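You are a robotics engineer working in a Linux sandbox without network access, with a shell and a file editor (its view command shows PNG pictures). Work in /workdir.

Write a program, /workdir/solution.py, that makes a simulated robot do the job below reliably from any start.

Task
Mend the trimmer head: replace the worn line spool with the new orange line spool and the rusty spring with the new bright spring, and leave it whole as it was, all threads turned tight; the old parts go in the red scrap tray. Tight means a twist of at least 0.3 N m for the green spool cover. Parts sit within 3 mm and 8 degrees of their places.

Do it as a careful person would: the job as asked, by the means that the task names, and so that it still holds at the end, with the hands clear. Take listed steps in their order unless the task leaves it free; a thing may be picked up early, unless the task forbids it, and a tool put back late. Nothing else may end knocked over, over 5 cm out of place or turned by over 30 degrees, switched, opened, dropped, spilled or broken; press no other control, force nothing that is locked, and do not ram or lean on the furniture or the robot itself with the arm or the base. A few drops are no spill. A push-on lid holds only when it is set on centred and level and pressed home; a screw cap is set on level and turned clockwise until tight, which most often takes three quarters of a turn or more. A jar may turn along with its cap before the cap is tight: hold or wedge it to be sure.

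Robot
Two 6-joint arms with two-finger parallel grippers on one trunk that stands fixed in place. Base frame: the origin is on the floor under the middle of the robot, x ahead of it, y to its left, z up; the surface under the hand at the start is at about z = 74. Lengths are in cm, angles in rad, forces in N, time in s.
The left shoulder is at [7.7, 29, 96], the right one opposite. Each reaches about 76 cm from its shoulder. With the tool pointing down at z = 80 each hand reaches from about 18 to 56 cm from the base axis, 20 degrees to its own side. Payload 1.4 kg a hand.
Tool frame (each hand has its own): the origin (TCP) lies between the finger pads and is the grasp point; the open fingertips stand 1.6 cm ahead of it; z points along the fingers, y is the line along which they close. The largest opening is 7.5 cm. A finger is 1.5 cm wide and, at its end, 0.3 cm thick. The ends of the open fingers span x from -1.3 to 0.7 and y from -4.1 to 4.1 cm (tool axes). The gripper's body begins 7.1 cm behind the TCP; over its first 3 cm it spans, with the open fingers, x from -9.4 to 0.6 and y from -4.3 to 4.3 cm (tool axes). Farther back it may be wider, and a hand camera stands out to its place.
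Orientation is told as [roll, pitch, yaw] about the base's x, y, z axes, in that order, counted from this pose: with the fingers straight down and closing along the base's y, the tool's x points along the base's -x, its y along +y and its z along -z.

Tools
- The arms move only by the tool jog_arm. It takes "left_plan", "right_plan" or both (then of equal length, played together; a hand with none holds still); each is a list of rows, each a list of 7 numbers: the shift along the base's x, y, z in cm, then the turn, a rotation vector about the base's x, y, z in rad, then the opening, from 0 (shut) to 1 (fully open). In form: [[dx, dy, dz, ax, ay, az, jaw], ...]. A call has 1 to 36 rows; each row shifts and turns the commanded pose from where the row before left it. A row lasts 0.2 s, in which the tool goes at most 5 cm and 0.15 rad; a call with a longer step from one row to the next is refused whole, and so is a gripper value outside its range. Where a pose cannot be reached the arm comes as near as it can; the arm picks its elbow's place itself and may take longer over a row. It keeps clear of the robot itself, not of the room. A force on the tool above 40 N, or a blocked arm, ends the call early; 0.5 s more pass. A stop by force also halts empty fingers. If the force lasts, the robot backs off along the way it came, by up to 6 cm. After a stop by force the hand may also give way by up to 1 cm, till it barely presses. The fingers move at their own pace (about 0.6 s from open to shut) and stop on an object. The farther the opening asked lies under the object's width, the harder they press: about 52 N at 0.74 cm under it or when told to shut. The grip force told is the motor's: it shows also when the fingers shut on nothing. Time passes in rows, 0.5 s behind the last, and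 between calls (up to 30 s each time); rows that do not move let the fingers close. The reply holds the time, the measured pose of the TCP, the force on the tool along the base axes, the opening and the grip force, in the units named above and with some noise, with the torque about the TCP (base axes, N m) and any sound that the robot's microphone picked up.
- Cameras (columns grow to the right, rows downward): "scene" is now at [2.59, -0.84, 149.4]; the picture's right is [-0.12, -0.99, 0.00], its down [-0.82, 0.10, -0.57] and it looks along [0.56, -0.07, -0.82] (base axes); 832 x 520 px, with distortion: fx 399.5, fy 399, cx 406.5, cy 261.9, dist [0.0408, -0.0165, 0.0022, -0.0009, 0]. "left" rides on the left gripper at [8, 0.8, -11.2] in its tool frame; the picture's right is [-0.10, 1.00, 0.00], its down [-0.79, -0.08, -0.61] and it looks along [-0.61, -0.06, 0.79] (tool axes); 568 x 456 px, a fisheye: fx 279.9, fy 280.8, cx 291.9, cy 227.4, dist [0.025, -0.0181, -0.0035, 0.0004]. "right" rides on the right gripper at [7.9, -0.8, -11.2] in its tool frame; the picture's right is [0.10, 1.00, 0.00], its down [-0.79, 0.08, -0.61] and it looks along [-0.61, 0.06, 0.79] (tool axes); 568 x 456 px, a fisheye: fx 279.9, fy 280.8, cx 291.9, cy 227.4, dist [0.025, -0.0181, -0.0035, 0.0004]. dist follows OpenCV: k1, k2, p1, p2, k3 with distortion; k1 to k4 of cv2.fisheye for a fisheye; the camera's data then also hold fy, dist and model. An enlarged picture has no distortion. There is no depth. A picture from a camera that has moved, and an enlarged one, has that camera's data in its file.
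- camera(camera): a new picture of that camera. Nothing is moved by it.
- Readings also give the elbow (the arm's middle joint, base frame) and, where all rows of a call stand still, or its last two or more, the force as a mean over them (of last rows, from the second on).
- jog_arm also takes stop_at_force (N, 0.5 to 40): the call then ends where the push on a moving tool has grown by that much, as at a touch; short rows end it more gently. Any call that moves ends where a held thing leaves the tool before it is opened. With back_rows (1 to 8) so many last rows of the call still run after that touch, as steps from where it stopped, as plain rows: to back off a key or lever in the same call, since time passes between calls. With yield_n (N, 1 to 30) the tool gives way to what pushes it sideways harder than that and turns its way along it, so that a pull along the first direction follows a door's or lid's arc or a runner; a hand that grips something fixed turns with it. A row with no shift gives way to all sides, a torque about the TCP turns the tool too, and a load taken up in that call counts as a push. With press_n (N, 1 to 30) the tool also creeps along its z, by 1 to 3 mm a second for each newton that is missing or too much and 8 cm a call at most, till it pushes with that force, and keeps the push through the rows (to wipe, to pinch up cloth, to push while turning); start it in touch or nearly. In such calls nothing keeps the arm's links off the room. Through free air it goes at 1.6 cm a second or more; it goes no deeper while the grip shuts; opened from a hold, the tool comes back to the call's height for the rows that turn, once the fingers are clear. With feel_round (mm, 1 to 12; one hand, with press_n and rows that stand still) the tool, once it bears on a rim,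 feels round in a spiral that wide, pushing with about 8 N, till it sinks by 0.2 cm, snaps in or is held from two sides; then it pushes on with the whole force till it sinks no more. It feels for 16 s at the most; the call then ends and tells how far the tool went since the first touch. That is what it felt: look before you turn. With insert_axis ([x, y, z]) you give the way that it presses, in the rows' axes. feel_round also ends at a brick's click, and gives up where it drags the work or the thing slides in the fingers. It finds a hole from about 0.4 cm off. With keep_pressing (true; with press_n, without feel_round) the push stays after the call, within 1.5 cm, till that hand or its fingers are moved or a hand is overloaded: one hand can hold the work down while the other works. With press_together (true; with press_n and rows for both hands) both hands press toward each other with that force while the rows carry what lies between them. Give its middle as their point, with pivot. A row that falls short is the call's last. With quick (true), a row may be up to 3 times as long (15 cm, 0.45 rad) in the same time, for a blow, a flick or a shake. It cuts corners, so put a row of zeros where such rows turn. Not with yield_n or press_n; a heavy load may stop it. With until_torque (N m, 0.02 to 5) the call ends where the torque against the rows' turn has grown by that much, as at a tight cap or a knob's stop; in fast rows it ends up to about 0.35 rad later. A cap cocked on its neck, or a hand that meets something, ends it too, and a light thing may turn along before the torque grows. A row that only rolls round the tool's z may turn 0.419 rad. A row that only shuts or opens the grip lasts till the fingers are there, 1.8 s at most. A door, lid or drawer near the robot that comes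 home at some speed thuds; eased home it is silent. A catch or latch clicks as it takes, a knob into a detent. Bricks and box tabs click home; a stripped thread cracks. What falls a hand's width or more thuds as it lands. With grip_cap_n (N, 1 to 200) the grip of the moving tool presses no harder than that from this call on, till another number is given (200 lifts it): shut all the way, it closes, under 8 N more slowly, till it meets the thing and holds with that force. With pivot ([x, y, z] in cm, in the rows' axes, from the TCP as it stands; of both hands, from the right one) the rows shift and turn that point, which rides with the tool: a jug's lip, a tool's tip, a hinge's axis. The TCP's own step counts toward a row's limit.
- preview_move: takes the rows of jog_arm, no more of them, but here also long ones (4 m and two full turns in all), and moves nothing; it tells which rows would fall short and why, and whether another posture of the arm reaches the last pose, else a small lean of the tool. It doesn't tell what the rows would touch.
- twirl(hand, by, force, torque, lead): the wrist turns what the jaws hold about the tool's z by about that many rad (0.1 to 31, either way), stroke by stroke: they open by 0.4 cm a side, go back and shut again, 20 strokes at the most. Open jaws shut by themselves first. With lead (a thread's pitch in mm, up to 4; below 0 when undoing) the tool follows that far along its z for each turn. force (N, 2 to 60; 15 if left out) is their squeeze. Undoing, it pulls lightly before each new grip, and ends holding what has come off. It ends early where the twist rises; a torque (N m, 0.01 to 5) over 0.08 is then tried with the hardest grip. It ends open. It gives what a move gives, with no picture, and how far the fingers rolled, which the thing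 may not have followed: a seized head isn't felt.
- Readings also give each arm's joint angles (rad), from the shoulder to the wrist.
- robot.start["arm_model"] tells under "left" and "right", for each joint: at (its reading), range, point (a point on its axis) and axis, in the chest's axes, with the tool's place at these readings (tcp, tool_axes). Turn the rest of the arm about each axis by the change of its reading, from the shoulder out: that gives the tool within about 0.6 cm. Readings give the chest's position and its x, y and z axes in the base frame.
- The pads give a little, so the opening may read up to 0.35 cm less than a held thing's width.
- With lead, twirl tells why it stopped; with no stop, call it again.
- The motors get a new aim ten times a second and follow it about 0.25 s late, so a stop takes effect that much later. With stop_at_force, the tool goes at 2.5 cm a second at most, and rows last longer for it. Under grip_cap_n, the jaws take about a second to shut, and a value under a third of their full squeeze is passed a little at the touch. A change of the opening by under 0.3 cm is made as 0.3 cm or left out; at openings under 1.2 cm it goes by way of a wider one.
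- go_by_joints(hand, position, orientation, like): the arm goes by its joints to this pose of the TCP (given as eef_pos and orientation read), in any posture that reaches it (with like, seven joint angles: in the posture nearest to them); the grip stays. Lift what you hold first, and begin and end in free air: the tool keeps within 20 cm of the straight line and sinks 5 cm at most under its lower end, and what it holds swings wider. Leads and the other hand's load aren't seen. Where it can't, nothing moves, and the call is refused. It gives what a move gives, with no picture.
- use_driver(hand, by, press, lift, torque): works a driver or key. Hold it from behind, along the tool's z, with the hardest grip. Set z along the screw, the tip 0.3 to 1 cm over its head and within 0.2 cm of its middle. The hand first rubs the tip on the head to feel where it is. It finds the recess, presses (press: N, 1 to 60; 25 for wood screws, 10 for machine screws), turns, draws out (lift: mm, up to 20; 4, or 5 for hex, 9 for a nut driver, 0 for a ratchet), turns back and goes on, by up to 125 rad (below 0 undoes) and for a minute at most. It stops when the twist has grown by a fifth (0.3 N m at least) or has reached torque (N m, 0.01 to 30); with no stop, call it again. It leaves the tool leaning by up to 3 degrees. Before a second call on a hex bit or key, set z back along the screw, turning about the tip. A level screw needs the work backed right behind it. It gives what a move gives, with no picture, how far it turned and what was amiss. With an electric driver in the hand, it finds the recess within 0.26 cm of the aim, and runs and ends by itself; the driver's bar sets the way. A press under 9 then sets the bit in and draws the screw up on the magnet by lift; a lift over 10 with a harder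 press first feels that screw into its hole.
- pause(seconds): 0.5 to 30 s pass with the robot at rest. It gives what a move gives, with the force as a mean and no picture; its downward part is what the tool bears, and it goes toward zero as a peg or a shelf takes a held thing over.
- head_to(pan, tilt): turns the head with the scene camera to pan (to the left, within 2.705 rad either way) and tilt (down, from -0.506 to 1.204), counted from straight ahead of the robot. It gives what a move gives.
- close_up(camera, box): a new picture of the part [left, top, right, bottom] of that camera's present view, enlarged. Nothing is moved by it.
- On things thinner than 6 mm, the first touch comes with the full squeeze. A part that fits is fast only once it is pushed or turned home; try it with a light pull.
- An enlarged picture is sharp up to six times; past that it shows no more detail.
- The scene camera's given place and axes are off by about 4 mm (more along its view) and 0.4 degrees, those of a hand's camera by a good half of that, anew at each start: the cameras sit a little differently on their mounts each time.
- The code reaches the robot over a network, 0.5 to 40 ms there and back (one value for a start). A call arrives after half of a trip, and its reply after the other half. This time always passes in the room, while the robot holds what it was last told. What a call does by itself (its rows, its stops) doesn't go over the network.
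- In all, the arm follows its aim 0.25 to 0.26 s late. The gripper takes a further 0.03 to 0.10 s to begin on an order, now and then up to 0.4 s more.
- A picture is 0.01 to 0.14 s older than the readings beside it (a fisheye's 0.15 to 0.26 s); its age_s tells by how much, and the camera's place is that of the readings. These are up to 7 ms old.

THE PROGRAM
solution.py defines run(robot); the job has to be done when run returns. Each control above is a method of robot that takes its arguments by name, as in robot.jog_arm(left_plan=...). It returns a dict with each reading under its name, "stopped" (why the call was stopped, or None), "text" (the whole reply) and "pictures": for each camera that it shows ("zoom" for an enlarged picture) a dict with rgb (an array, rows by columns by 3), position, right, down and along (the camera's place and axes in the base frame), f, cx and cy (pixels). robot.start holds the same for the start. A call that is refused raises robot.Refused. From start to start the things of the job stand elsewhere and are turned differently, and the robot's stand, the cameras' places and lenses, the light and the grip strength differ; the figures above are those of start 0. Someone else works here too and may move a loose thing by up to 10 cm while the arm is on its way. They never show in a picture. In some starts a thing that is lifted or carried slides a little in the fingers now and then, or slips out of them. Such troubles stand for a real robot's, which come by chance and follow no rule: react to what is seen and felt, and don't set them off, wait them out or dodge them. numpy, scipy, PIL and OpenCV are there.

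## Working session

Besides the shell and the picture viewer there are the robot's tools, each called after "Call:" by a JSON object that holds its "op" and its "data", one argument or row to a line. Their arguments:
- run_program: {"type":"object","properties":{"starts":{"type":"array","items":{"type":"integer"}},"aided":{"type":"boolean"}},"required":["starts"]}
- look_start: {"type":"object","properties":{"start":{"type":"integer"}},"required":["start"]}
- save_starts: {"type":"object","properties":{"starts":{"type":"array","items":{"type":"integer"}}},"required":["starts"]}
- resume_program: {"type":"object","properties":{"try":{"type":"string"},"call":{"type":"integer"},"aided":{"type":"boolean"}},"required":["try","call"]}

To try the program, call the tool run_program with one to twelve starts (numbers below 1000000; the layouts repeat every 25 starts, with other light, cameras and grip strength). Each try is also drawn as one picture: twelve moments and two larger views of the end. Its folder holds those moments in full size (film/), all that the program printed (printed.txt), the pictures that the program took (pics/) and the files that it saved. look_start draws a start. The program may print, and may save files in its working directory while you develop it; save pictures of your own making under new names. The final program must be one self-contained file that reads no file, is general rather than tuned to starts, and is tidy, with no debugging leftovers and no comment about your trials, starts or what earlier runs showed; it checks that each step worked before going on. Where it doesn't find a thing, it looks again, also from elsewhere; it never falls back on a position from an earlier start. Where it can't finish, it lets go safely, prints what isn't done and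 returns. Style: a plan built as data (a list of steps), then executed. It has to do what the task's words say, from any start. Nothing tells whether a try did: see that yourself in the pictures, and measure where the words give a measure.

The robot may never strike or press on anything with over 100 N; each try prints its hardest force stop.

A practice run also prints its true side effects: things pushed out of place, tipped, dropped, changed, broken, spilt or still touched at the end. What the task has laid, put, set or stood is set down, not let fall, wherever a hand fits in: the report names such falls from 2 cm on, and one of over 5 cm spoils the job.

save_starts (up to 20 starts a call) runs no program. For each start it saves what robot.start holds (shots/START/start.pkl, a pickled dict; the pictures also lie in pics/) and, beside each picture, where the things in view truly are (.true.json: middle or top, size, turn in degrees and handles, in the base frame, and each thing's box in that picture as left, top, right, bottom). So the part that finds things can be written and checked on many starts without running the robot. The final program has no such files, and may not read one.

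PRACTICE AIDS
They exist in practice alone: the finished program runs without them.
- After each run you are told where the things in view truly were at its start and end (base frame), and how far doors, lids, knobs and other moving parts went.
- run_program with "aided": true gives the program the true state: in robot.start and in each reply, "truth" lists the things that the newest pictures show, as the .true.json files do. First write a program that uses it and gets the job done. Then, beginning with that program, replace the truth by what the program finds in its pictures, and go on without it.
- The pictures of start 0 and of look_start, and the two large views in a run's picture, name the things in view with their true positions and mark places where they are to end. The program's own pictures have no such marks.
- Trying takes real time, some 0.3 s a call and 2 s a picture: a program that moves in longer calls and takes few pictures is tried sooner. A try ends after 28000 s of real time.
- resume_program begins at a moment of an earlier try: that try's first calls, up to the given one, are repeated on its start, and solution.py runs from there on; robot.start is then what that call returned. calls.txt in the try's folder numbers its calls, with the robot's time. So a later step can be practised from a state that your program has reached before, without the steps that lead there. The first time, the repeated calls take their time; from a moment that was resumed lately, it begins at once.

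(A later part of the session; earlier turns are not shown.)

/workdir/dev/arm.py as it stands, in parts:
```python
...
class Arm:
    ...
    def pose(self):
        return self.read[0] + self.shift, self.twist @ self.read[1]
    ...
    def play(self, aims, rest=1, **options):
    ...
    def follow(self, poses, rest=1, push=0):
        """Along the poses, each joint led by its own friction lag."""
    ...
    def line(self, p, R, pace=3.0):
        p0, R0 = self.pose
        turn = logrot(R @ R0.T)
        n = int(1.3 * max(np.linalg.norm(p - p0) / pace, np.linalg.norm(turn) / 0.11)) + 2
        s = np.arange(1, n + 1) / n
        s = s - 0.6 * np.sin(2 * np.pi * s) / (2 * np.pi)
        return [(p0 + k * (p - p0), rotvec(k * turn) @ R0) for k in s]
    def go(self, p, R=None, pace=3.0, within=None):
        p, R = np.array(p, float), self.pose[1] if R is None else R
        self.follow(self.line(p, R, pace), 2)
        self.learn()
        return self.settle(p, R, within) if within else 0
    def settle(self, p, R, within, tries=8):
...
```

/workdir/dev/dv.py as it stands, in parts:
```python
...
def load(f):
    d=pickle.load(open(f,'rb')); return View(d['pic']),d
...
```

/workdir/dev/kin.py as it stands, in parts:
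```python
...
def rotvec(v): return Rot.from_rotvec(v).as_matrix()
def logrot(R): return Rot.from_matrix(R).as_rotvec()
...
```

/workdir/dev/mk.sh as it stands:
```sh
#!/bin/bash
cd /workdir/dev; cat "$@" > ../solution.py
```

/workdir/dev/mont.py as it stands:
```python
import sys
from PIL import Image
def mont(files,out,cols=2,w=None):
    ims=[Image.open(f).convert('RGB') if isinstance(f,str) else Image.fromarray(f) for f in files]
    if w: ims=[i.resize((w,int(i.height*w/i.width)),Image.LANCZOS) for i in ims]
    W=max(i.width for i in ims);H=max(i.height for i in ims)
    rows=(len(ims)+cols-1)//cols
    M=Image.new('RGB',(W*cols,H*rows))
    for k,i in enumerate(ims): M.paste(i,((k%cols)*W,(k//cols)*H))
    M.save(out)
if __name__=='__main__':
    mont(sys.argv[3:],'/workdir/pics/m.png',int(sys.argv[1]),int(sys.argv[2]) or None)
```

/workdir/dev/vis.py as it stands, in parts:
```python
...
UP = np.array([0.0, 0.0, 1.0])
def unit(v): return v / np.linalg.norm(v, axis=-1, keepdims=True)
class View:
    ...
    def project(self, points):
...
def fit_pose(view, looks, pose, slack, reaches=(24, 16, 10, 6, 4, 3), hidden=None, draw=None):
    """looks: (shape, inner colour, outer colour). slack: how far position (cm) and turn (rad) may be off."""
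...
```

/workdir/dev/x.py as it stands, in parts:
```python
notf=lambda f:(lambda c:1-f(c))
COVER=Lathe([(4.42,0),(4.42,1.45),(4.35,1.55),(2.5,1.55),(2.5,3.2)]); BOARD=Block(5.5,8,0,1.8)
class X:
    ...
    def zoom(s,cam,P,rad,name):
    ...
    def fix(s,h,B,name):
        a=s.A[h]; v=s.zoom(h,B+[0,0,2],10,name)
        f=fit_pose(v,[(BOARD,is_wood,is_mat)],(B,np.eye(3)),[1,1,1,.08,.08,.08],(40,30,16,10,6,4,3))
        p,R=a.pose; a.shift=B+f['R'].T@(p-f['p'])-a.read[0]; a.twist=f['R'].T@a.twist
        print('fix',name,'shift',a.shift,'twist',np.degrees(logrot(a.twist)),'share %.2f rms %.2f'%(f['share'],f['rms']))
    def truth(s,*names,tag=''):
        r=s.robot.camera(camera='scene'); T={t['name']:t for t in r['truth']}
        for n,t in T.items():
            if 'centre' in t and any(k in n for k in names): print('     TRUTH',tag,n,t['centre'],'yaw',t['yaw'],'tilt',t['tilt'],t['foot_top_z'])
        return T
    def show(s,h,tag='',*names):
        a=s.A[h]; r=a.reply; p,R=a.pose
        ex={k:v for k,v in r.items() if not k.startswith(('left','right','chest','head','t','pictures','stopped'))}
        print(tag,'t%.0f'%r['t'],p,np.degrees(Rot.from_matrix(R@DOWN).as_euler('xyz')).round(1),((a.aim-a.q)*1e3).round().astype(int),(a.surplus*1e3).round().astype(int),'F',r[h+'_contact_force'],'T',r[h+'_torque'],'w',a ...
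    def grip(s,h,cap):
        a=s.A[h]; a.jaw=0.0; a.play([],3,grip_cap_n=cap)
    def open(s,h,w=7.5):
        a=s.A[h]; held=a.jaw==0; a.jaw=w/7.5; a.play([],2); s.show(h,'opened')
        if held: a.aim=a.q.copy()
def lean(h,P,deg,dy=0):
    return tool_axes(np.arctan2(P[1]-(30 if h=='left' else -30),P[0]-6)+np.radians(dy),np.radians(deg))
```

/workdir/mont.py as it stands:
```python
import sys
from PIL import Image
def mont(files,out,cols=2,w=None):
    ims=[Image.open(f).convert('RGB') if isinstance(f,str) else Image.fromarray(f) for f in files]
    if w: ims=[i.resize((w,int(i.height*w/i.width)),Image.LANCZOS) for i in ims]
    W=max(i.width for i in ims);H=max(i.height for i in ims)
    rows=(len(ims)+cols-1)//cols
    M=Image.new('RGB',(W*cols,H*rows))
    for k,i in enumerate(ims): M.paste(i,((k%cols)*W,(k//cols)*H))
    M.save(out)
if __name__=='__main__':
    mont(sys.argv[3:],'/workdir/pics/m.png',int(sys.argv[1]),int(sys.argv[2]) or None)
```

View /workdir/pics/m.png

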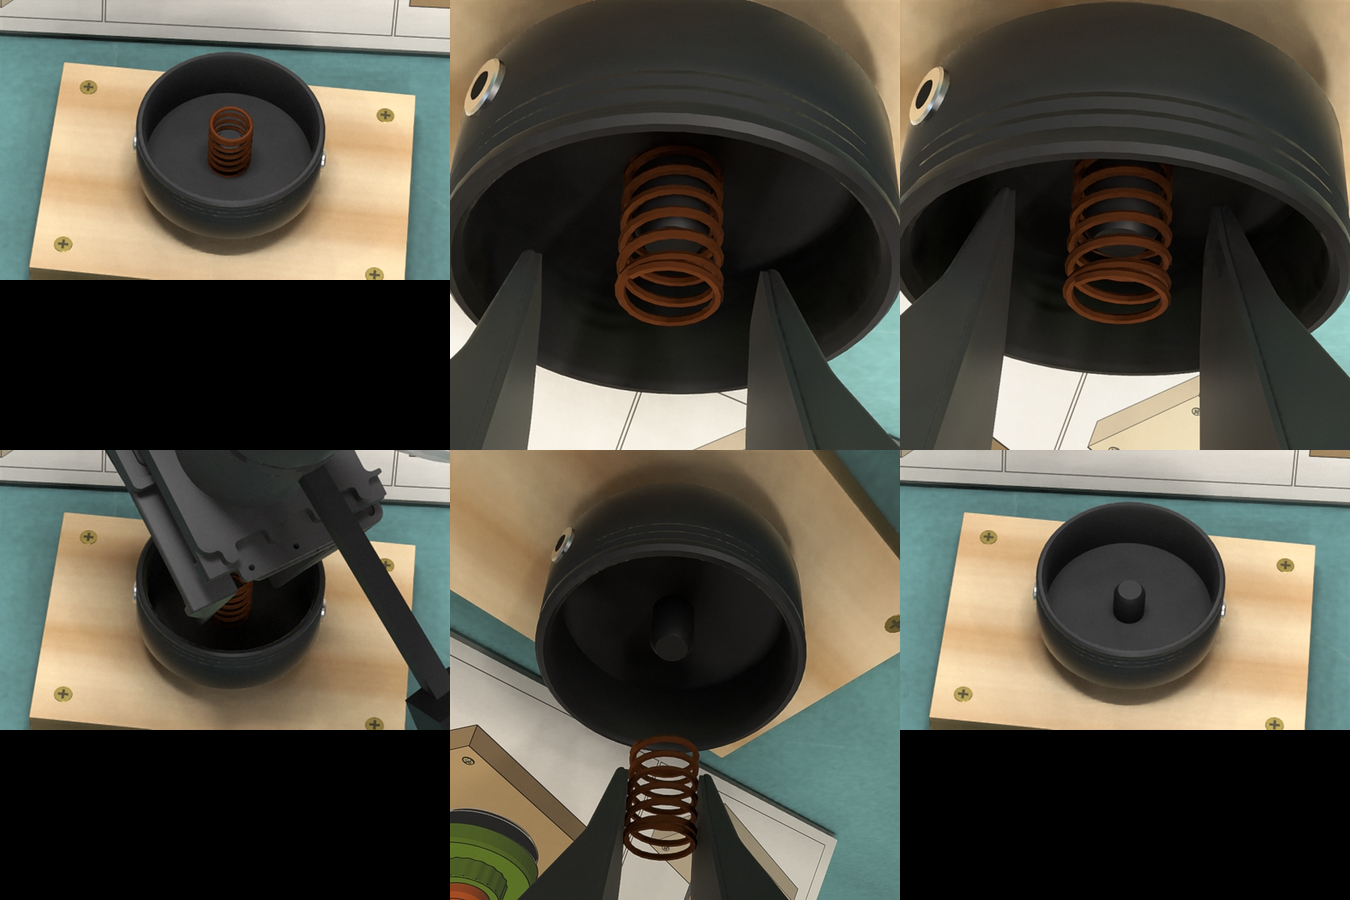

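```bash
cd /workdir/dev
python3 - <<'EOF'
s=open('x.py').read()
s=s.replace("a=s.A[h]; held=a.jaw==0; a.jaw=w/7.5; a.play([],2); s.show(h,'opened')\n        if held: a.aim=a.q.copy()","a=s.A[h]\n        if a.jaw==0: a.play([a.q],1)\n        a.jaw=w/7.5; a.play([],2)")
s=s.replace(",(a.surplus*1e3).round().astype(int)","")
open('x.py','w').write(s)
EOF
cat > e7.py <<'EOF'
def run(robot):
    x=X(robot); B=np.array([51,3,74.]); a=x.A['left']; h='left'
    T=x.truth()
    def foot(n): return np.array([t for t in x.truth().values() if n in t['name']][0]['centre'])
    R=lean(h,B,20); a.go(B+[0,0,16],R); x.fix(h,B,'f0')
    for name,gz,half,w,cap,rad in [('bright',2.3,1.4,4.5,12,3.5),('orange',5.0,2.92,7.5,30,7)]:
        S=foot(name)-[0,0,half]; R1=lean(h,S,20); G=S+[0,0,gz]-0.1*unit(R1[:,2]*[1,1,0])
        x.zoom('scene',S+[0,0,half],rad,name+'_s')
        a.jaw=w/7.5; a.go(G+[0,0,10],R1); a.go(G+[0,0,4],R1); x.zoom(h,S+[0,0,half],rad,name+'_a')
        a.go(G,R1,pace=0.8,within=0.1); x.zoom(h,S+[0,0,half],rad,name+'_b'); x.grip(h,cap); x.show(h,'grip',name)
        a.go(G+[0,0,7.5],R1,pace=1.5); x.zoom(h,a.pose[0]-[0,0,gz-half],rad,name+'_c')
        a.go(B+[0,0,gz+7.3],R); x.fix(h,B,name+'_f'); x.zoom(h,a.pose[0]-[0,0,gz-half],rad,name+'_d')
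        off=a.pose[0]-(foot(name)-[0,0,half]); print('off',off)
        for z in (6.3,5.4,4.6,3.9,3.1,2.8):
            a.go(B+off+[0,0,z],R,pace=0.4,within=0.08 if z>5.2 else None); x.show(h,'z%.1f'%z,name)
            if z==5.4: x.zoom(h,a.pose[0]-[0,0,gz-half],rad,name+'_e')
        x.open(h,3.4 if name=='bright' else 6); a.go(B+off+[0,0,7],R,pace=1); x.zoom(h,B+[0,0,3.2+half],rad,name+'_g'); a.go(B+[-12,10,20],R); x.show(h,'off',name); x.zoom('scene',B+[0,0,4],7,name+'_h')
    name='cover'; S=foot(name)-[0,0,1.6]; R1=lean(h,S,20); G=S+[0,0,3.25]-0.2*unit(R1[:,2]*[1,1,0])
    a.jaw=1; a.go(G+[0,0,10],R1); a.go(G+[0,0,4],R1); x.zoom(h,S+[0,0,1],7,name+'_a')
    a.go(G+[0,0,0.2],R1,pace=0.8,within=0.1); x.grip(h,40); x.show(h,'grip',name)
    a.go(G+[0,0,10.5],R1,pace=2); a.go(B+[0,0,14],R); x.fix(h,B,name+'_f')
EOF
./mk.sh kin.py base.py model.py vis.py arm.py x.py e7.py
```

```text
(no output)
```

Call:
{"op": "resume_program", "data": {
  "try": "013_start1",
  "call": 185,
  "aided": true
}}

```text
start 1: the program ran to its end; ended at 430 s after 91 calls; force stops 0; side effects: trimmer cover is still touched; picture: runs/014_start1/film.png
truly, at the start (base frame, cm): bright spring middle [45.1, 21.1, 75.4], turned -151.0 degrees; orange line spool middle [43.1, 29.8, 76.9], turned -113.0 degrees; green spool cover middle [51.0, 3.0, 80.2], turned -90.0 degrees; worn line spool middle [51.0, 3.0, 80.1], turned -90.0 degrees; trimmer scrap top [54.5, -35.0, 74.4], turned -90.0 degrees
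truly, at the end (base frame, cm): bright spring middle [51.0, 2.9, 78.6], turned -170.0 degrees; orange line spool middle [50.9, 3.0, 80.1], turned -144.0 degrees; green spool cover middle [51.0, 2.7, 85.6], turned -76.0 degrees; worn line spool middle [55.0, -39.0, 77.3], turned -137.0 degrees; rusty spring middle [56.6, -29.3, 75.4], turned -71.0 degrees; trimmer scrap top [54.5, -35.0, 74.4], turned -90.0 degrees; leaflet middle [69.2, 3.4, 87.3], turned -87.0 degrees; red scrap tray middle [54.5, -35.0, 75.5], turned -90.0 degrees
, 0.02] w 1.8 15.1  [([51.0, 2.9, 80.9], -168.0, 1)]
z4.6 t355 [51.34  2.8  81.13] [  0.  -20.3 -31. ] [  1  26  14 -11   9   8] F [1.3, -0.7, 3.0] T [0.01, 0.13, -0.04] w 1.8 16.1  [([51.1, 2.8, 80.0], -168.0, 1)]
z3.9 t356 [51.4   3.02 80.64] [  0.1 -20.3 -30.8] [ -1  28  14 -12   6   7] F [0.4, -0.1, 3.9] T [0.01, 0.1, -0.04] w 1.8 15.9  [([51.0, 2.9, 79.6], -168.0, 1)]
z3.1 t358 [51.21  2.79 79.7 ] [  0.  -19.8 -31.1] [  4  25  20 -18  -4   7] F [2.2, -0.5, 5.2] T [0.05, 0.08, -0.05] w 1.8 16.0  [([51.0, 3.0, 78.6], -168.0, 1)]
z2.8 t360 [51.33  3.   79.68] [ -0.1 -19.8 -30.8] [ -3  27  23 -23  -7   7] F [0.9, -1.7, 6.5] T [0.1, 0.05, -0.03] w 1.8 16.1  [([51.0, 3.0, 78.6], -168.0, 1)]
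off t367 [38.94 13.28 94.28] [  0.2 -20.2 -31. ] [ -4 -22  18  17 -12  -5] F [7.1, -4.9, 1.4] T [0.01, -0.14, 0.12] w 3.4 0.1  [([51.0, 3.0, 78.6], -168.0, 0)]
grip t378 [42.94 29.81 78.88] [ -0.1 -19.9   0.3] [ -5  24  16 -14  11   1] F [1.0, -0.1, 4.5] T [0.0, 0.15, -0.02] w 3.33 26.8  [([43.1, 29.3, 76.9], -113.0, 0)]
fix orange_f shift [-0.07  0.36 -0.38] twist [0.02 0.27 2.9 ] share 0.71 rms 0.07
off [-0.11  0.05  5.16]
z6.3 t394 [50.86  2.97 85.6 ] [  0.1 -20.  -31. ] [-4 13 25 -9 -6 -7] F [0.8, -0.1, 0.5] T [0.01, 0.05, 0.03] w 3.33 26.2  [([50.9, 2.9, 83.4], -144.0, 1)]
z5.4 t402 [50.87  3.02 84.48] [  0. -20. -31.] [ -3 -39   4  22  -7  -3] F [8.3, -4.0, -2.7] T [-0.05, -0.1, -0.02] w 3.33 26.3  [([50.9, 2.9, 82.1], -144.0, 1)]
z4.6 t404 [50.94  3.19 83.65] [  0.  -20.2 -30.9] [ -3  17  16 -13 -12  -1] F [3.3, -2.9, 2.2] T [0.12, 0.05, 0.01] w 3.33 26.1  [([50.9, 2.9, 81.4], -144.0, 1)]
z3.9 t406 [50.76  2.93 83.12] [  0.  -20.2 -31.1] [  2  28  10 -14 -12   4] F [1.6, 0.1, 2.8] T [0.09, 0.07, 0.01] w 3.33 26.3  [([50.9, 2.9, 80.9], -144.0, 1)]
z3.1 t408 [50.87  3.18 82.38] [  0.  -20.  -30.9] [ -4  29  18 -16 -12   1] F [0.6, -1.2, 2.7] T [0.06, 0.06, 0.04] w 3.33 26.3  [([50.9, 3.0, 80.2], -144.0, 1)]
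z2.8 t409 [50.76  2.96 82.34] [  0.1 -20.  -31.1] [  2  30  23 -21 -13  -1] F [-3.1, 3.1, 4.4] T [-0.01, 0.12, -0.03] w 3.33 26.9  [([50.9, 3.0, 80.2], -144.0, 1)]
off t416 [39.06 12.79 94.41] [  0.1 -20.8 -30.9] [ -8 -25  19  18 -13 -13] F [5.9, -4.7, 1.6] T [0.05, -0.1, 0.1] w 6.03 0.2  [([50.9, 3.0, 80.1], -144.0, 0)]
grip t425 [37.34  5.88 77.41] [  0.1 -19.9 -37.5] [ -1  28  14 -14  10   4] F [1.2, -1.8, 4.9] T [0.22, 0.13, -0.03] w 4.95 38.3  [([37.5, 5.6, 75.6], -84.0, 0)]
fix cover_f shift [-0.28  0.   -0.39] twist [-0.14  0.3   2.33] share 0.64 rms 0.08
```

```bash
cd /workdir; D=$(ls -d runs/*/ | tail -1); echo $D; head -c -2000 $D/printed.txt | sed 's/ T \[[^]]*\]//' | cut -c1-220; echo; tail -2 $D/calls.txt; python3 mont.py 4 380 $D/bright_{a,b,c,d,e,g,h}.png $D/orange_e.png
```

```text
runs/014_start1/
fix f0 shift [-0.14  0.31 -0.37] twist [0.03 0.32 2.9 ] share 0.83 rms 0.07
grip t338 [45.16 21.07 76.29] [ -0.1 -20.4 -12.9] [ -6  25   3  -8 -10   9] F [-2.9, 1.1, 3.7] w 1.8 16.1  [([45.0, 20.8, 75.4], -150.0, 0)]
fix bright_f shift [-0.06  0.37 -0.38] twist [0.01 0.36 2.84] share 0.79 rms 0.09
off [ 0.27 -0.12  2.51]
z6.3 t349 [51.33  2.83 82.84] [ -0.  -20.  -31.1] [ 2 -7 31 -9 12 -1] F [5.4, -2.1, 0.9] w 1.8 15.7  [([51.0, 2.9, 81.7], -168.0, 1)]
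z5.4 t353 [51.31  2.85 82.  ] [  0.  -20.2 -31. ] [ 4 28 17 -2 10  8] F [1.0, -0.6, 3.1] w 1.8 15.1  [([51.0, 2.9, 80.9], -168.0, 1)]
z4.6 t355 [51.34  2.8  81.13] [  0.  -20.3 -31. ] [  1  26  14 -11   9   8] F [1.3, -0.7, 3.0] w 1.8 16.1  [([51.1, 2.8, 80.0], -168.0, 1)]
z3.9 t356 [51.4   3.02 80.64] [  0.1 -20.3 -30.8] [ -1  28  14 -12   6   7] F [0.4, -0.1, 3.9] w 1.8 15.9  [([51.0, 2.9, 79.6], -168.0, 1)]
z3.1 t358 [51.21  2.79 79.7 ] [  0.  -19.8 -31.1] [  4  25  20 -18  -4   7] F [2.2, -0.5, 5.2] w 1.8 1

275 430.0 s jog_arm
276 430.1 s close_up
```

View /workdir/pics/m.png

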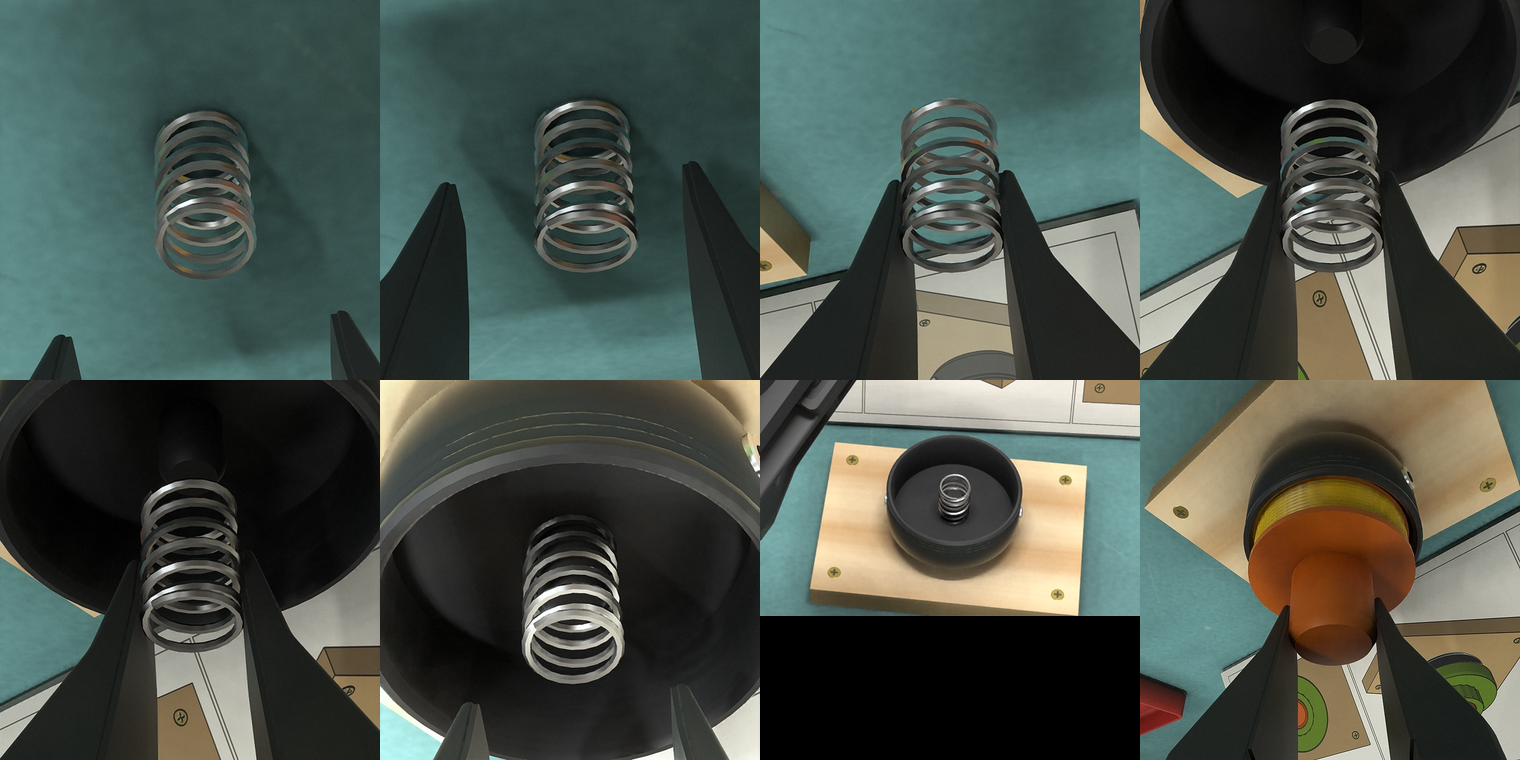

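```bash
cd /workdir/dev
sed -i 's/^COVER=Lathe([^;]*;/COVER=Lathe([(4.4,0),(4.4,1.38),(4.32,1.6),(2.5,1.6),(2.5,3.2)]);/' x.py
cat > e8.py <<'EOF'
def run(robot):
    x=X(robot); B=np.array([51,3,74.]); a=x.A['left']; h='left'
    a.go(B+[0,0,14.5],lean(h,B,20,60)); x.fix(h,B,'f0')
    v=x.zoom(h,a.pose[0]-[0,0,2],7,'held')
    f=fit_pose(v,[(COVER,is_green,notf(is_green))],(a.pose[0]-[0,0,3.4],np.eye(3)),[1,1,1,.1,.1,.001],(40,30,16,10,6,4,3))
    print(f['p']+1.6*f['R'][:,2],np.degrees(logrot(f['R'])),f['share'],f['rms']); x.truth('cover')
    p,R=a.pose; hp,hR=f['R'].T@(p-f['p']),f['R'].T@R
    def pose(turn,z): Z=rotvec([0,0,-np.radians(turn)]); return B+[0,0,z]+Z@hp,Z@hR
    for z in (8.2,7.2,6.3,5.6,5.1,4.6):
        a.go(*pose(0,z),pace=0.4,within=0.1 if z>6 else None); x.show(h,'z%.1f'%z,'cover')
        if z>6: x.fix(h,B,'f1')
    for k in range(9):
        z=5.25-0.1*k
        for t in range(0,120,20):
            a.follow([pose(u,z-0.4) for u in np.arange(t+4,t+20.1,4)],2)
            lag=np.degrees(logrot(pose(t+20,z)[1]@a.pose[1].T))[2]
            if k<1 or k>5 or t==100: x.show(h,'k%d lag %.1f'%(k,lag),'cover')
            if abs(lag)>5: break
        x.open(h)
        if abs(lag)>5: break
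        a.follow([pose(u,z+0.3) for u in np.arange(114,-0.1,-6)],2); a.settle(*pose(0,z-0.1),0.2); x.grip(h,40)
    a.go(B+[-10,8,20],lean(h,B,20)); x.show(h,'end','cover'); print(a.reply['text'][-200:])
EOF
./mk.sh kin.py base.py model.py vis.py arm.py x.py e8.py
```

```text
(no output)
```

Call:
{"op": "resume_program", "data": {
  "try": "014_start1",
  "call": 275,
  "aided": true
}}

```text
start 1: the program crashed; ended at 434 s after 7 calls; force stops 0; side effects: none; picture: runs/015_start1/film.png
truly, at the start (base frame, cm): bright spring middle [45.1, 21.1, 75.4], turned -151.0 degrees; orange line spool middle [43.1, 29.8, 76.9], turned -113.0 degrees; green spool cover middle [51.0, 3.0, 80.2], turned -90.0 degrees; worn line spool middle [51.0, 3.0, 80.1], turned -90.0 degrees; trimmer scrap top [54.5, -35.0, 74.4], turned -90.0 degrees
truly, at the end (base frame, cm): orange line spool middle [51.1, 2.9, 80.1], turned -144.0 degrees; green spool cover middle [38.0, 6.5, 75.6], turned -81.0 degrees; worn line spool middle [55.0, -39.0, 77.3], turned -137.0 degrees; rusty spring middle [56.6, -29.3, 75.4], turned -71.0 degrees; trimmer scrap top [54.5, -35.0, 74.4], turned -90.0 degrees; leaflet middle [69.2, 3.4, 87.3], turned -87.0 degrees; red scrap tray middle [54.5, -35.0, 75.5], turned -90.0 degrees
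fix f0 shift [ 0.05  0.22 -0.39] twist [-0.25 -0.31  2.37] share 0.80 rms 0.09
[52.63  3.52 84.56] [0. 0. 0.] 0.0 9
     TRUTH  green spool cover [38.0, 6.5, 75.6] yaw -81.0 tilt 0 [74.0, 77.2]
Traceback (most recent call last):
  File "solution.py", line 380, in run
    a.go(*pose(0,z),pace=0.4,within=0.1 if z>6 else None); x.show(h,'z%.1f'%z,'cover')
    ~~~~^^^^^^^^^^^^^^^^^^^^^^^^^^^^^^^^^^^^^^^^^^^^^^^^^
  File "solution.py", line 309, in go
    self.follow(self.line(p, R, pace), 2)
    ~~~~~~~~~~~^^^^^^^^^^^^^^^^^^^^^^^^^^
  File "solution.py", line 289, in follow
    step = self.joints_for(p, R, q) - q
           ~~~~~~~~~~~~~~~^^^^^^^^^
  File "solution.py", line 270, in joints_for
    raise Trouble('out of reach %s %s' % (p, q))
<run_path>.Trouble: out of reach [52.54  3.49 86.32] [0.55 1.2  0.39 1.33 1.87 0.86]
```

```bash
cd /workdir; D=$(ls -d runs/*/ | tail -1); echo $D; head -c -2400 $D/printed.txt | sed 's/ F \[[^]]*\]//' | cut -c1-220
```

```text
runs/015_start1/
```

```bash
cd /workdir; tail -14 runs/014_start1/calls.txt | tr '\n' ';'; echo; tail -20 runs/015_start1/calls.txt | tr '\n' ';'; ls runs/015_start1/film; python3 mont.py 3 500 runs/015_start1/film/00* runs/015_start1/f0.png runs/014_start1/cover_f.png
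```

```text
263 411.3 s jog_arm;264 413.4 s jog_arm;265 413.4 s close_up;266 416.3 s jog_arm;267 416.4 s close_up;268 416.6 s camera;269 418.8 s jog_arm;270 420.5 s jog_arm;271 420.5 s close_up;272 423.0 s jog_arm;273 425.0 s jog_arm;274 427.5 s jog_arm;275 430.0 s jog_arm;276 430.1 s close_up;
263 411.3 s jog_arm;264 413.4 s jog_arm;265 413.4 s close_up;266 416.3 s jog_arm;267 416.4 s close_up;268 416.6 s camera;269 418.8 s jog_arm;270 420.5 s jog_arm;271 420.5 s close_up;272 423.0 s jog_arm;273 425.0 s jog_arm;274 427.7 s jog_arm;275 430.3 s jog_arm;276 430.3 s camera;277 430.3 s camera;278 430.4 s camera;279 433.6 s jog_arm;280 433.6 s close_up;281 433.9 s close_up;282 434.2 s camera;00_315s.png
01_333s.png
02_333s.png
03_351s.png
04_370s.png
05_390s.png
06_390s.png
07_411s.png
08_430s.png
09_434s.png
10_434s.png
11_434s.png
```

View /workdir/pics/m.png

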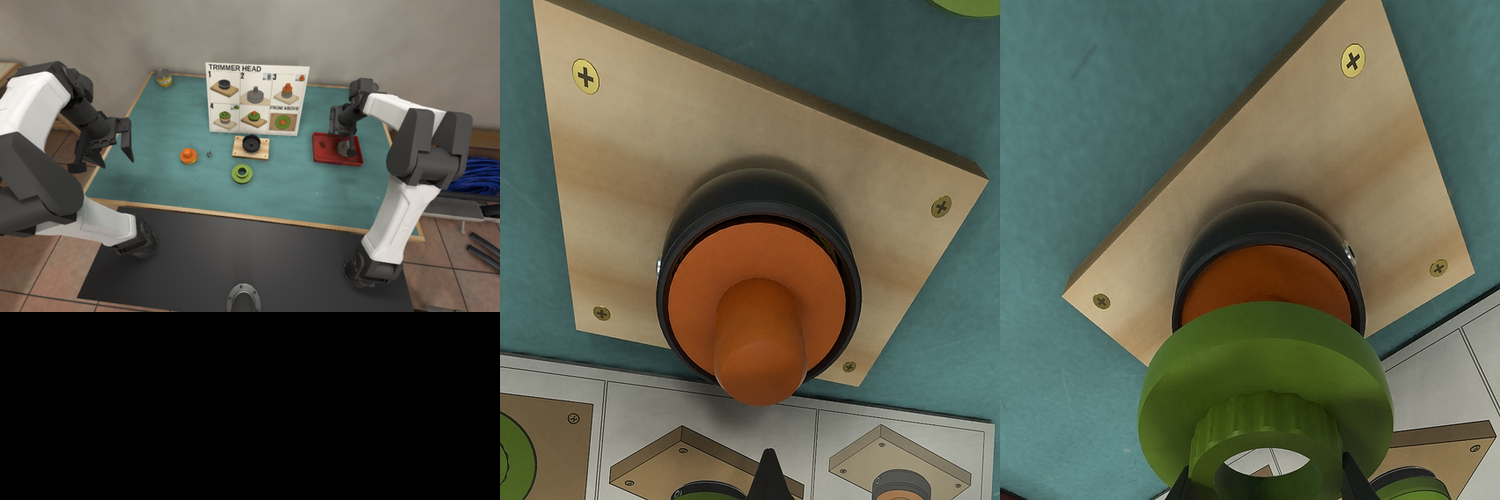

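```bash
cd /workdir/dev && python3 - <<'EOF'
s=open('e8.py').read()
s=s.replace("    a.go(B+[0,0,14.5]","""    name='cover'; S=np.array(x.truth()['green spool cover']['centre'])-[0,0,1.6]; R1=lean(h,S,20); G=S+[0,0,3.25]-0.2*unit(R1[:,2]*[1,1,0])
    a.shift=np.array([-0.1,0,-0.38]); a.jaw=1; a.go(G+[0,0,10],R1)
    a.go(G+[0,0,0.1],R1,pace=0.8,within=0.1); x.grip(h,40); x.show(h,'grip',name); a.go(G+[0,0,10.5],R1,pace=2)
    a.go(B+[0,0,14.5]""",1)
open('e8.py','w').write(s)
EOF
./mk.sh kin.py base.py model.py vis.py arm.py x.py e8.py
```

```text
(no output)
```

Call:
{"op": "resume_program", "data": {
  "try": "014_start1",
  "call": 266,
  "aided": true
}}

```text
start 1: the program crashed; ended at 430 s after 11 calls; force stops 0; side effects: trimmer cover is still touched; picture: runs/016_start1/film.png
truly, at the start (base frame, cm): bright spring middle [45.1, 21.1, 75.4], turned -151.0 degrees; orange line spool middle [43.1, 29.8, 76.9], turned -113.0 degrees; green spool cover middle [51.0, 3.0, 80.2], turned -90.0 degrees; worn line spool middle [51.0, 3.0, 80.1], turned -90.0 degrees; trimmer scrap top [54.5, -35.0, 74.4], turned -90.0 degrees
truly, at the end (base frame, cm): orange line spool middle [50.9, 3.0, 80.1], turned -144.0 degrees; green spool cover middle [37.3, 6.3, 86.0], turned -80.0 degrees; worn line spool middle [55.0, -39.0, 77.3], turned -137.0 degrees; rusty spring middle [56.6, -29.3, 75.4], turned -71.0 degrees; trimmer scrap top [54.5, -35.0, 74.4], turned -90.0 degrees; leaflet middle [69.2, 3.4, 87.3], turned -87.0 degrees; red scrap tray middle [54.5, -35.0, 75.5], turned -90.0 degrees
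grip t428 [37.29  5.77 77.25] [  0.1 -20.1 -37.7] [  5   5 -15   1   7   8] F [1.6, -0.1, -0.4] T [0.0, 0.06, -0.05] w 4.97 37.8  [([37.7, 5.9, 75.6], -82.0, 0)]
Traceback (most recent call last):
  File "solution.py", line 376, in run
    a.go(B+[0,0,14.5],lean(h,B,20,60)); x.fix(h,B,'f0')
    ~~~~^^^^^^^^^^^^^^^^^^^^^^^^^^^^^^
  File "solution.py", line 309, in go
    self.follow(self.line(p, R, pace), 2)
    ~~~~~~~~~~~^^^^^^^^^^^^^^^^^^^^^^^^^^
  File "solution.py", line 289, in follow
    step = self.joints_for(p, R, q) - q
           ~~~~~~~~~~~~~~~^^^^^^^^^
  File "solution.py", line 270, in joints_for
    raise Trouble('out of reach %s %s' % (p, q))
<run_path>.Trouble: out of reach [51.   3.  88.5] [0.57 1.16 0.39 1.42 1.88 1.05]
```

```bash
cd /workdir; D=$(ls -d runs/*/ | tail -1); echo $D; head -c -2400 $D/printed.txt | sed 's/ F \[[^]]*\]//' | cut -c1-220
```

```text
runs/016_start1/
```

```bash
cd /workdir/dev && python3 - <<'EOF'
s=open('e8.py').read()
s=s.replace("lean(h,B,20,60)","lean(h,B,20,20)").replace("-np.radians(turn)","-np.radians(turn-40)").replace("a.go(*pose(0,z),pace=0.4","a.go(*pose(40,z),pace=0.4").replace("range(0,120,20)","range(0 if k else 40,120,20)")
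open('e8.py','w').write(s)
EOF
./mk.sh kin.py base.py model.py vis.py arm.py x.py e8.py
```

```text
(no output)
```

Call:
{"op": "resume_program", "data": {
  "try": "014_start1",
  "call": 266,
  "aided": true
}}

```text
start 1: the program ran to its end; ended at 595 s after 106 calls; force stops 0; side effects: none; picture: runs/017_start1/film.png
truly, at the start (base frame, cm): bright spring middle [45.1, 21.1, 75.4], turned -151.0 degrees; orange line spool middle [43.1, 29.8, 76.9], turned -113.0 degrees; green spool cover middle [51.0, 3.0, 80.2], turned -90.0 degrees; worn line spool middle [51.0, 3.0, 80.1], turned -90.0 degrees; trimmer scrap top [54.5, -35.0, 74.4], turned -90.0 degrees
truly, at the end (base frame, cm): orange line spool middle [51.0, 3.1, 80.1], turned -144.0 degrees; green spool cover middle [51.0, 3.0, 80.2], turned -57.0 degrees; worn line spool middle [55.0, -39.0, 77.3], turned -137.0 degrees; rusty spring middle [56.6, -29.3, 75.4], turned -71.0 degrees; trimmer scrap top [54.5, -35.0, 74.4], turned -90.0 degrees; leaflet middle [69.2, 3.4, 87.3], turned -87.0 degrees; red scrap tray middle [54.5, -35.0, 75.5], turned -90.0 degrees
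-27 -16 -19] F [10.4, -7.5, 2.7] T [0.06, -0.02, 0.14] w 4.95 35.2  [([51.0, 3.0, 80.8], -74.0, 0)]
k0 lag -0.4 t458 [50.77  3.4  82.55] [ -0.  -19.4 -48.5] [ -7  35  -8  12 -16 -16] F [-14.9, 6.3, 0.8] T [0.14, -0.37, 0.15] w 4.95 34.6  [([51.0, 3.0, 80.8], -94.0, 0)]
k0 lag -0.4 t460 [50.94  3.42 82.56] [  0.2 -19.3 -68.6] [ -8  36 -10  17 -19 -16] F [-16.1, 5.8, 0.3] T [0.42, -0.24, 0.19] w 4.95 35.3  [([51.0, 3.0, 80.8], -114.0, 0)]
k0 lag -0.0 t462 [51.16  3.39 82.5 ] [  0.  -18.6 -88.8] [-11  13  34 -12 -26 -13] F [-17.4, 5.5, 0.5] T [0.47, -0.59, 0.17] w 4.95 34.9  [([51.0, 3.0, 80.7], -134.0, 0)]
k1 lag 0.2 t484 [51.17  3.14 82.26] [  0.  -18.6 -89.1] [-15   1  51 -17 -26 -13] F [-6.0, -0.6, 3.2] T [0.37, -0.78, 0.18] w 4.95 34.1  [([51.0, 3.0, 80.6], 106.0, 0)]
k2 lag 0.2 t506 [51.16  3.25 82.12] [  0.  -18.5 -89. ] [-14   5  43 -13 -28 -12] F [-4.2, -0.5, 3.2] T [0.4, -0.66, 0.17] w 4.95 33.7  [([51.0, 3.0, 80.5], -14.0, 0)]
k3 lag 0.3 t526 [51.14  3.2  82.06] [ -0.2 -18.9 -89.1] [-13   3  47 -17 -19  -9] F [-19.0, 7.6, 0.3] T [0.13, -0.95, 0.14] w 4.97 36.9  [([51.0, 3.0, 80.4], -133.0, 0)]
k4 lag -0.1 t549 [51.16  3.31 81.85] [ -0.5 -18.6 -88.5] [-11  -4  56 -24 -21 -16] F [-17.9, 7.9, 0.8] T [0.12, -0.63, 0.16] w 5.03 35.1  [([51.0, 3.0, 80.3], 110.0, 0)]
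k5 lag 0.8 t571 [51.16  3.22 81.67] [ -0.1 -18.2 -89.6] [-16  -7  61 -26 -30  -2] F [-19.0, 7.7, 0.3] T [0.01, -1.49, 0.17] w 5.08 36.8  [([51.0, 3.0, 80.2], -6.0, 0)]
k6 lag -0.8 t584 [50.49  2.96 81.87] [  0.5 -19.6  11.8] [-12 -32  29 -42 -28 -27] F [9.9, -8.4, 3.0] T [-0.09, -0.23, 0.17] w 5.1 33.3  [([51.0, 3.0, 80.2], -15.0, 0)]
k6 lag -1.3 t586 [50.55  3.12 81.86] [  0.3 -19.5  -7.7] [-10 -29  23 -35 -28 -32] F [6.2, -5.2, 1.4] T [0.04, -0.06, 0.28] w 5.1 33.7  [([51.0, 3.0, 80.2], -34.0, 0)]
k6 lag -3.7 t587 [50.66  3.22 81.87] [  0.4 -19.5 -25.3] [-12 -28  21 -28 -45 -73] F [9.5, -8.8, 2.5] T [0.29, -0.11, 0.67] w 5.1 33.1  [([51.0, 3.0, 80.2], -52.0, 0)]
k6 lag -5.7 t590 [50.89  3.21 81.67] [ -0.5 -19.5 -43. ] [  -8   27   -6   27  -38 -108] F [-11.6, 3.2, 2.1] T [0.36, -0.35, 1.1] w 4.97 30.9  [([51.0, 3.0, 80.2], -58.0, 0)]
end t595 [41.23 10.44 93.95] [ -0.6 -21.  -30.8] [-10 -32  15  31  15   6] F [7.6, -5.6, 1.9] T [-0.11, -0.04, -0.11] w 7.47 0.1  [([51.0, 3.0, 80.2], -57.0, 0)]
122.29]
left joints allow a turn about the tool's z of: [2.094, -2.094]
chest position: [0.01, 0.0, 96.02]
chest axes: [[1.0, 0.0, 0.0], [0.0, 1.0, 0.0], [0.0, 0.0, 1.0]]
head pan, tilt: [0.11, 1.038]
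```

```bash
cd /workdir; D=$(ls -d runs/*/ | tail -1); echo $D; head -c -2400 $D/printed.txt | sed 's/ F \[[^]]*\]//' | cut -c1-220
```

```text
runs/017_start1/
grip t430 [37.27  5.75 77.28] [ -0.  -20.1 -37.7] [  5  25 -26   6  12   9] T [-0.04, 0.05, -0.12] w 5.0 37.9  [([37.7, 5.9, 75.6], -83.0, 0)]
fix f0 shift [-0.19 -0.05 -0.36] twist [-0.21  0.07  2.17] share 0.75 rms 0.06
[51.41  3.14 86.6 ] [ 0.22 -0.53 -0.  ] 0.7181208053691275 0.37071828286549857
     TRUTH  green spool cover [51.5, 3.2, 86.5] yaw -54.0 tilt 1 [84.8, 88.1]
z8.2 t443 [50.47  3.05 85.55] [ -0.4 -19.4  -8.6] [ -2  24 -17  -1 -10  -6] T [0.04, -0.09, 0.06] w 4.95 35.3  [([51.1, 3.2, 83.7], -54.0, 0)]
fix f1 shift [-0.15  0.21 -0.41] twist [0.07 0.06 2.63] share 0.73 rms 0.06
z7.2 t446 [50.47  3.03 84.53] [ -0.1 -19.2  -8.8] [  2  31  11 -19 -10 -13] T [0.02, 0.07, 0.1] w 4.95 34.9  [([51.1, 3.1, 82.7], -54.0, 0)]
fix f1 shift [-0.05  0.33 -0.36] twist [0.01 0.06 2.83] share 0.73 rms 0.07
z6.3 t449 [50.57  3.04 83.5 ] [ -0.4 -19.4  -8.7] [ -2  31   9  -9  -6 -13] T [0.06, 0.07, 0.09] w 4.95 35.4  [([51.0, 2.8, 81.7], -55.0, 0)]
fix f1 shift [-0.18  0.21 -0.39] twist [0.05 0.09 2.64] share 0.73 rms 0.07
z5.6 t451 [50.43  3.19 82.83] [  0.  -19.1  -8.9] [ -8  31  11 -17   0 -10] T [-0.01, 0.13, 0.06] w 4.95 35.1  [([50.9, 3.0, 81.0], -55.0, 0)]
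z5.1 t453 [50.47  3.17 82.59] [ -0.1 -19.2  -8.8] [ -7  33  13 -20 -13   0] T [0.0, -0.01, 0.0] w 4.95 35.0  [([51.0, 3.0, 80.8], -55.0, 0)]
z4.6 t454 [50.47  3.16 82.57] [ -0.1 -19.2  -8.8] [ -6  34  18 -28 -12   0] T [0.1, 0.04, 0.06] w 4.95 35.1  [([51.0, 3.0, 80.8], -55.0, 0)]
k0 lag -0.6 t456 [50.65  3.29 82.68] [ -0.1 -19.6 -28.2] [ -7 -12  15 -27 -16 -19] T [0.06, -0.02, 0.14] w 4.95 35.2  [([51.0, 3.0, 80.8], -74.0, 0)]
```

```bash
cd /workdir/dev
cat > helix.py <<'EOF'
class Coil:
    """A helical spring, found by the edges that run along its wire."""
    def __init__(self, radius, wire, height, turns, dead, hand=1, dp=2):
        t = np.linspace(0, turns, int(turns * 30))
        z = np.interp(t, [0, dead, turns - dead, turns], [wire, wire * (1 + dp * dead), height - wire * (1 + dp * dead), height - wire])
        self.line = np.column_stack([radius * np.cos(2 * np.pi * t), hand * radius * np.sin(2 * np.pi * t), z - height / 2])
        self.tangent = unit(np.gradient(self.line, axis=0))
        self.wire, self.middle = wire, np.array([0, 0, height / 2])
    def scores(self, view, field, centres, turns, stride=1):
        M = view.axes.T @ turns
        p = self.line[::stride] @ M.transpose(0, 2, 1) + ((centres - view.eye) @ view.axes)[:, None]
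        t = self.tangent[::stride] @ M.transpose(0, 2, 1)
        flat = p[..., :2] / p[..., 2:]
        n = unit((t[..., :2] - flat * t[..., 2:])[..., ::-1] * [1, -1] + 1e-9)
        way = np.stack([n[..., 0] ** 2 - n[..., 1] ** 2, 2 * n[..., 0] * n[..., 1]], axis=-1)
        total = 0
        for side in (-1, 1):
            pixels = (flat + side * self.wire * n / p[..., 2:]) * view.K[0, 0] + view.K[:2, 2]
            total = total + cv2.remap(field, pixels.astype(np.float32), None, cv2.INTER_LINEAR)
        return (total * way).sum(axis=2).mean(axis=1) / 2
def edge_field(rgb):
    """Per pixel the direction of the edge as a doubled angle, its length saturating with contrast."""
    soft = cv2.GaussianBlur(np.sqrt(rgb), (0, 0), 0.8)
    gx, gy = cv2.Sobel(soft, -1, 1, 0) / 8, cv2.Sobel(soft, -1, 0, 1) / 8
    xx, yy, xy = (gx * gx).sum(axis=2), (gy * gy).sum(axis=2), (gx * gy).sum(axis=2)
    size = np.sqrt(xx + yy) + 1e-6
    return np.dstack([xx - yy, 2 * xy]) / (size * (size + 0.4))[..., None]
def fit_coil(view, coil, pose, spread, depth, tilt):
    rng = np.random.default_rng(0)
    centre = pose[0] + pose[1] @ coil.middle
    sight = unit(centre - view.eye)
    scale = view.K[0, 0] / np.linalg.norm(centre - view.eye)
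    field = edge_field(view.rgb)
    def scatter(centres, turns, across, along, tip, spin):
        n = len(centres)
        move = rng.normal(size=(n, 3)) * across
        move += (rng.normal(size=n) * along - move @ sight)[:, None] * sight
        return centres + move, turns @ rotvec(rng.normal(size=(n, 3)) * [tip, tip, 0]) @ rotvec(rng.normal(size=(n, 1)) * spin * UP)
    centres, turns = scatter(np.tile(centre, (3000, 1)), np.tile(pose[1], (3000, 1, 1)), spread, depth, tilt, 10)
    for blur, keep, tries, rounds, stride in ((0.09, 40, 20, 5, 3), (0.05, 12, 30, 8, 2), (0.02, 4, 40, 10, 1), (0.008, 2, 50, 16, 1)):
        soft = cv2.GaussianBlur(field, (0, 0), max(0.5, blur * scale))
        def rate(c, r):
            return coil.scores(view, soft, c, r, stride) - 0.002 * (((c - centre) @ sight / depth) ** 2 + np.sum((r[:, :, 2] - pose[1][:, 2]) ** 2, axis=1) / tilt ** 2)
        score = rate(centres, turns)
        best = np.argsort(-score)[:keep]
        centres, turns, score = centres[best], turns[best], score[best]
        for k in range(rounds):
            size = (blur + 0.005) * 0.4 ** (k / rounds)
            c, r = scatter(np.repeat(centres, tries, 0), np.repeat(turns, tries, 0), 0.6 * size, 5 * size, 0.4 * size, 5 * size)
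            s = rate(c, r)
            top = s.reshape(keep, tries).argmax(axis=1) + np.arange(keep) * tries
            better = s[top] > score
            centres[better], turns[better], score[better] = c[top[better]], r[top[better]], s[top[better]]
    k = score.argmax()
    return dict(p=centres[k] - turns[k] @ coil.middle, R=turns[k], score=score[k], c=centres[k])
EOF
cat >> dv.py <<'EOF'
exec(open('/workdir/dev/helix.py').read())
def drawcoil(v,coil,f):
    im=v.rgb.astype(np.uint8).copy(); U=v.project(f['c']+coil.line@f['R'].T); lo=np.maximum(U.mean(0)-np.ptp(U,axis=0).max()*0.6,0).astype(int); w=int(np.ptp(U,axis=0).max()*1.2)
    k=500/w; im=cv2.warpAffine(im,np.array([[k,0,-k*lo[0]],[0,k,-k*lo[1]]]),(500,500))
    for u in (U-lo)*k: cv2.circle(im,tuple(np.round(u*16).astype(int)),20,(255,255,0),-1,cv2.LINE_AA,4)
    return im
EOF
cat > t3.py <<'EOF'
from dv import *
v,d=load('../runs/013_start1/z2.pkl'); v2,_=load('../runs/014_start1/bright_b.pkl')
res=[]
for hand in (1,-1):
  for turns in (6,6.5,7,7.5,8):
    for dead in (0.5,0.75,1):
        c=Coil(0.87,0.075,2.8,turns,dead,hand)
        f=fit_coil(v,c,(np.array([51,3,77.2]),np.eye(3)),0.2,0.3,0.03); f2=fit_coil(v2,c,(np.array([45.1,21.3,74]),np.eye(3)),0.2,0.3,0.03)
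        res.append((f['score']+f2['score'],hand,turns,dead,f,f2,c))
res.sort(key=lambda r:-r[0])
for r in res[:6]: print(r[:4],r[4]['p'],r[5]['p'])
r=res[0]; mont([drawcoil(v,r[6],r[4]),drawcoil(v2,r[6],r[5])],'../pics/m.png',2)
EOF
time python3 t3.py
```

```text
(np.float64(0.8000139235962163), 1, 6.5, 0.75) [50.99  2.99 77.23] [45.06 21.4  73.83]
(np.float64(0.7865069779855476), 1, 6, 0.5) [51.06  3.07 77.12] [45.17 21.38 73.78]
(np.float64(0.7710591706932962), 1, 7, 1) [50.88  2.89 77.31] [44.95 21.44 73.89]
(np.float64(0.755230827996754), 1, 6.5, 0.5) [50.82  2.83 77.4 ] [44.85 21.44 73.98]
(np.float64(0.6809272102947945), 1, 6.5, 1) [51.33  3.32 77.01] [45.31 21.3  73.6 ]
(np.float64(0.65519114961189), 1, 6, 1) [51.    2.98 77.22] [45.22 21.35 73.78]
real	0m11.158s
user	0m10.770s
sys	0m0.537s
```

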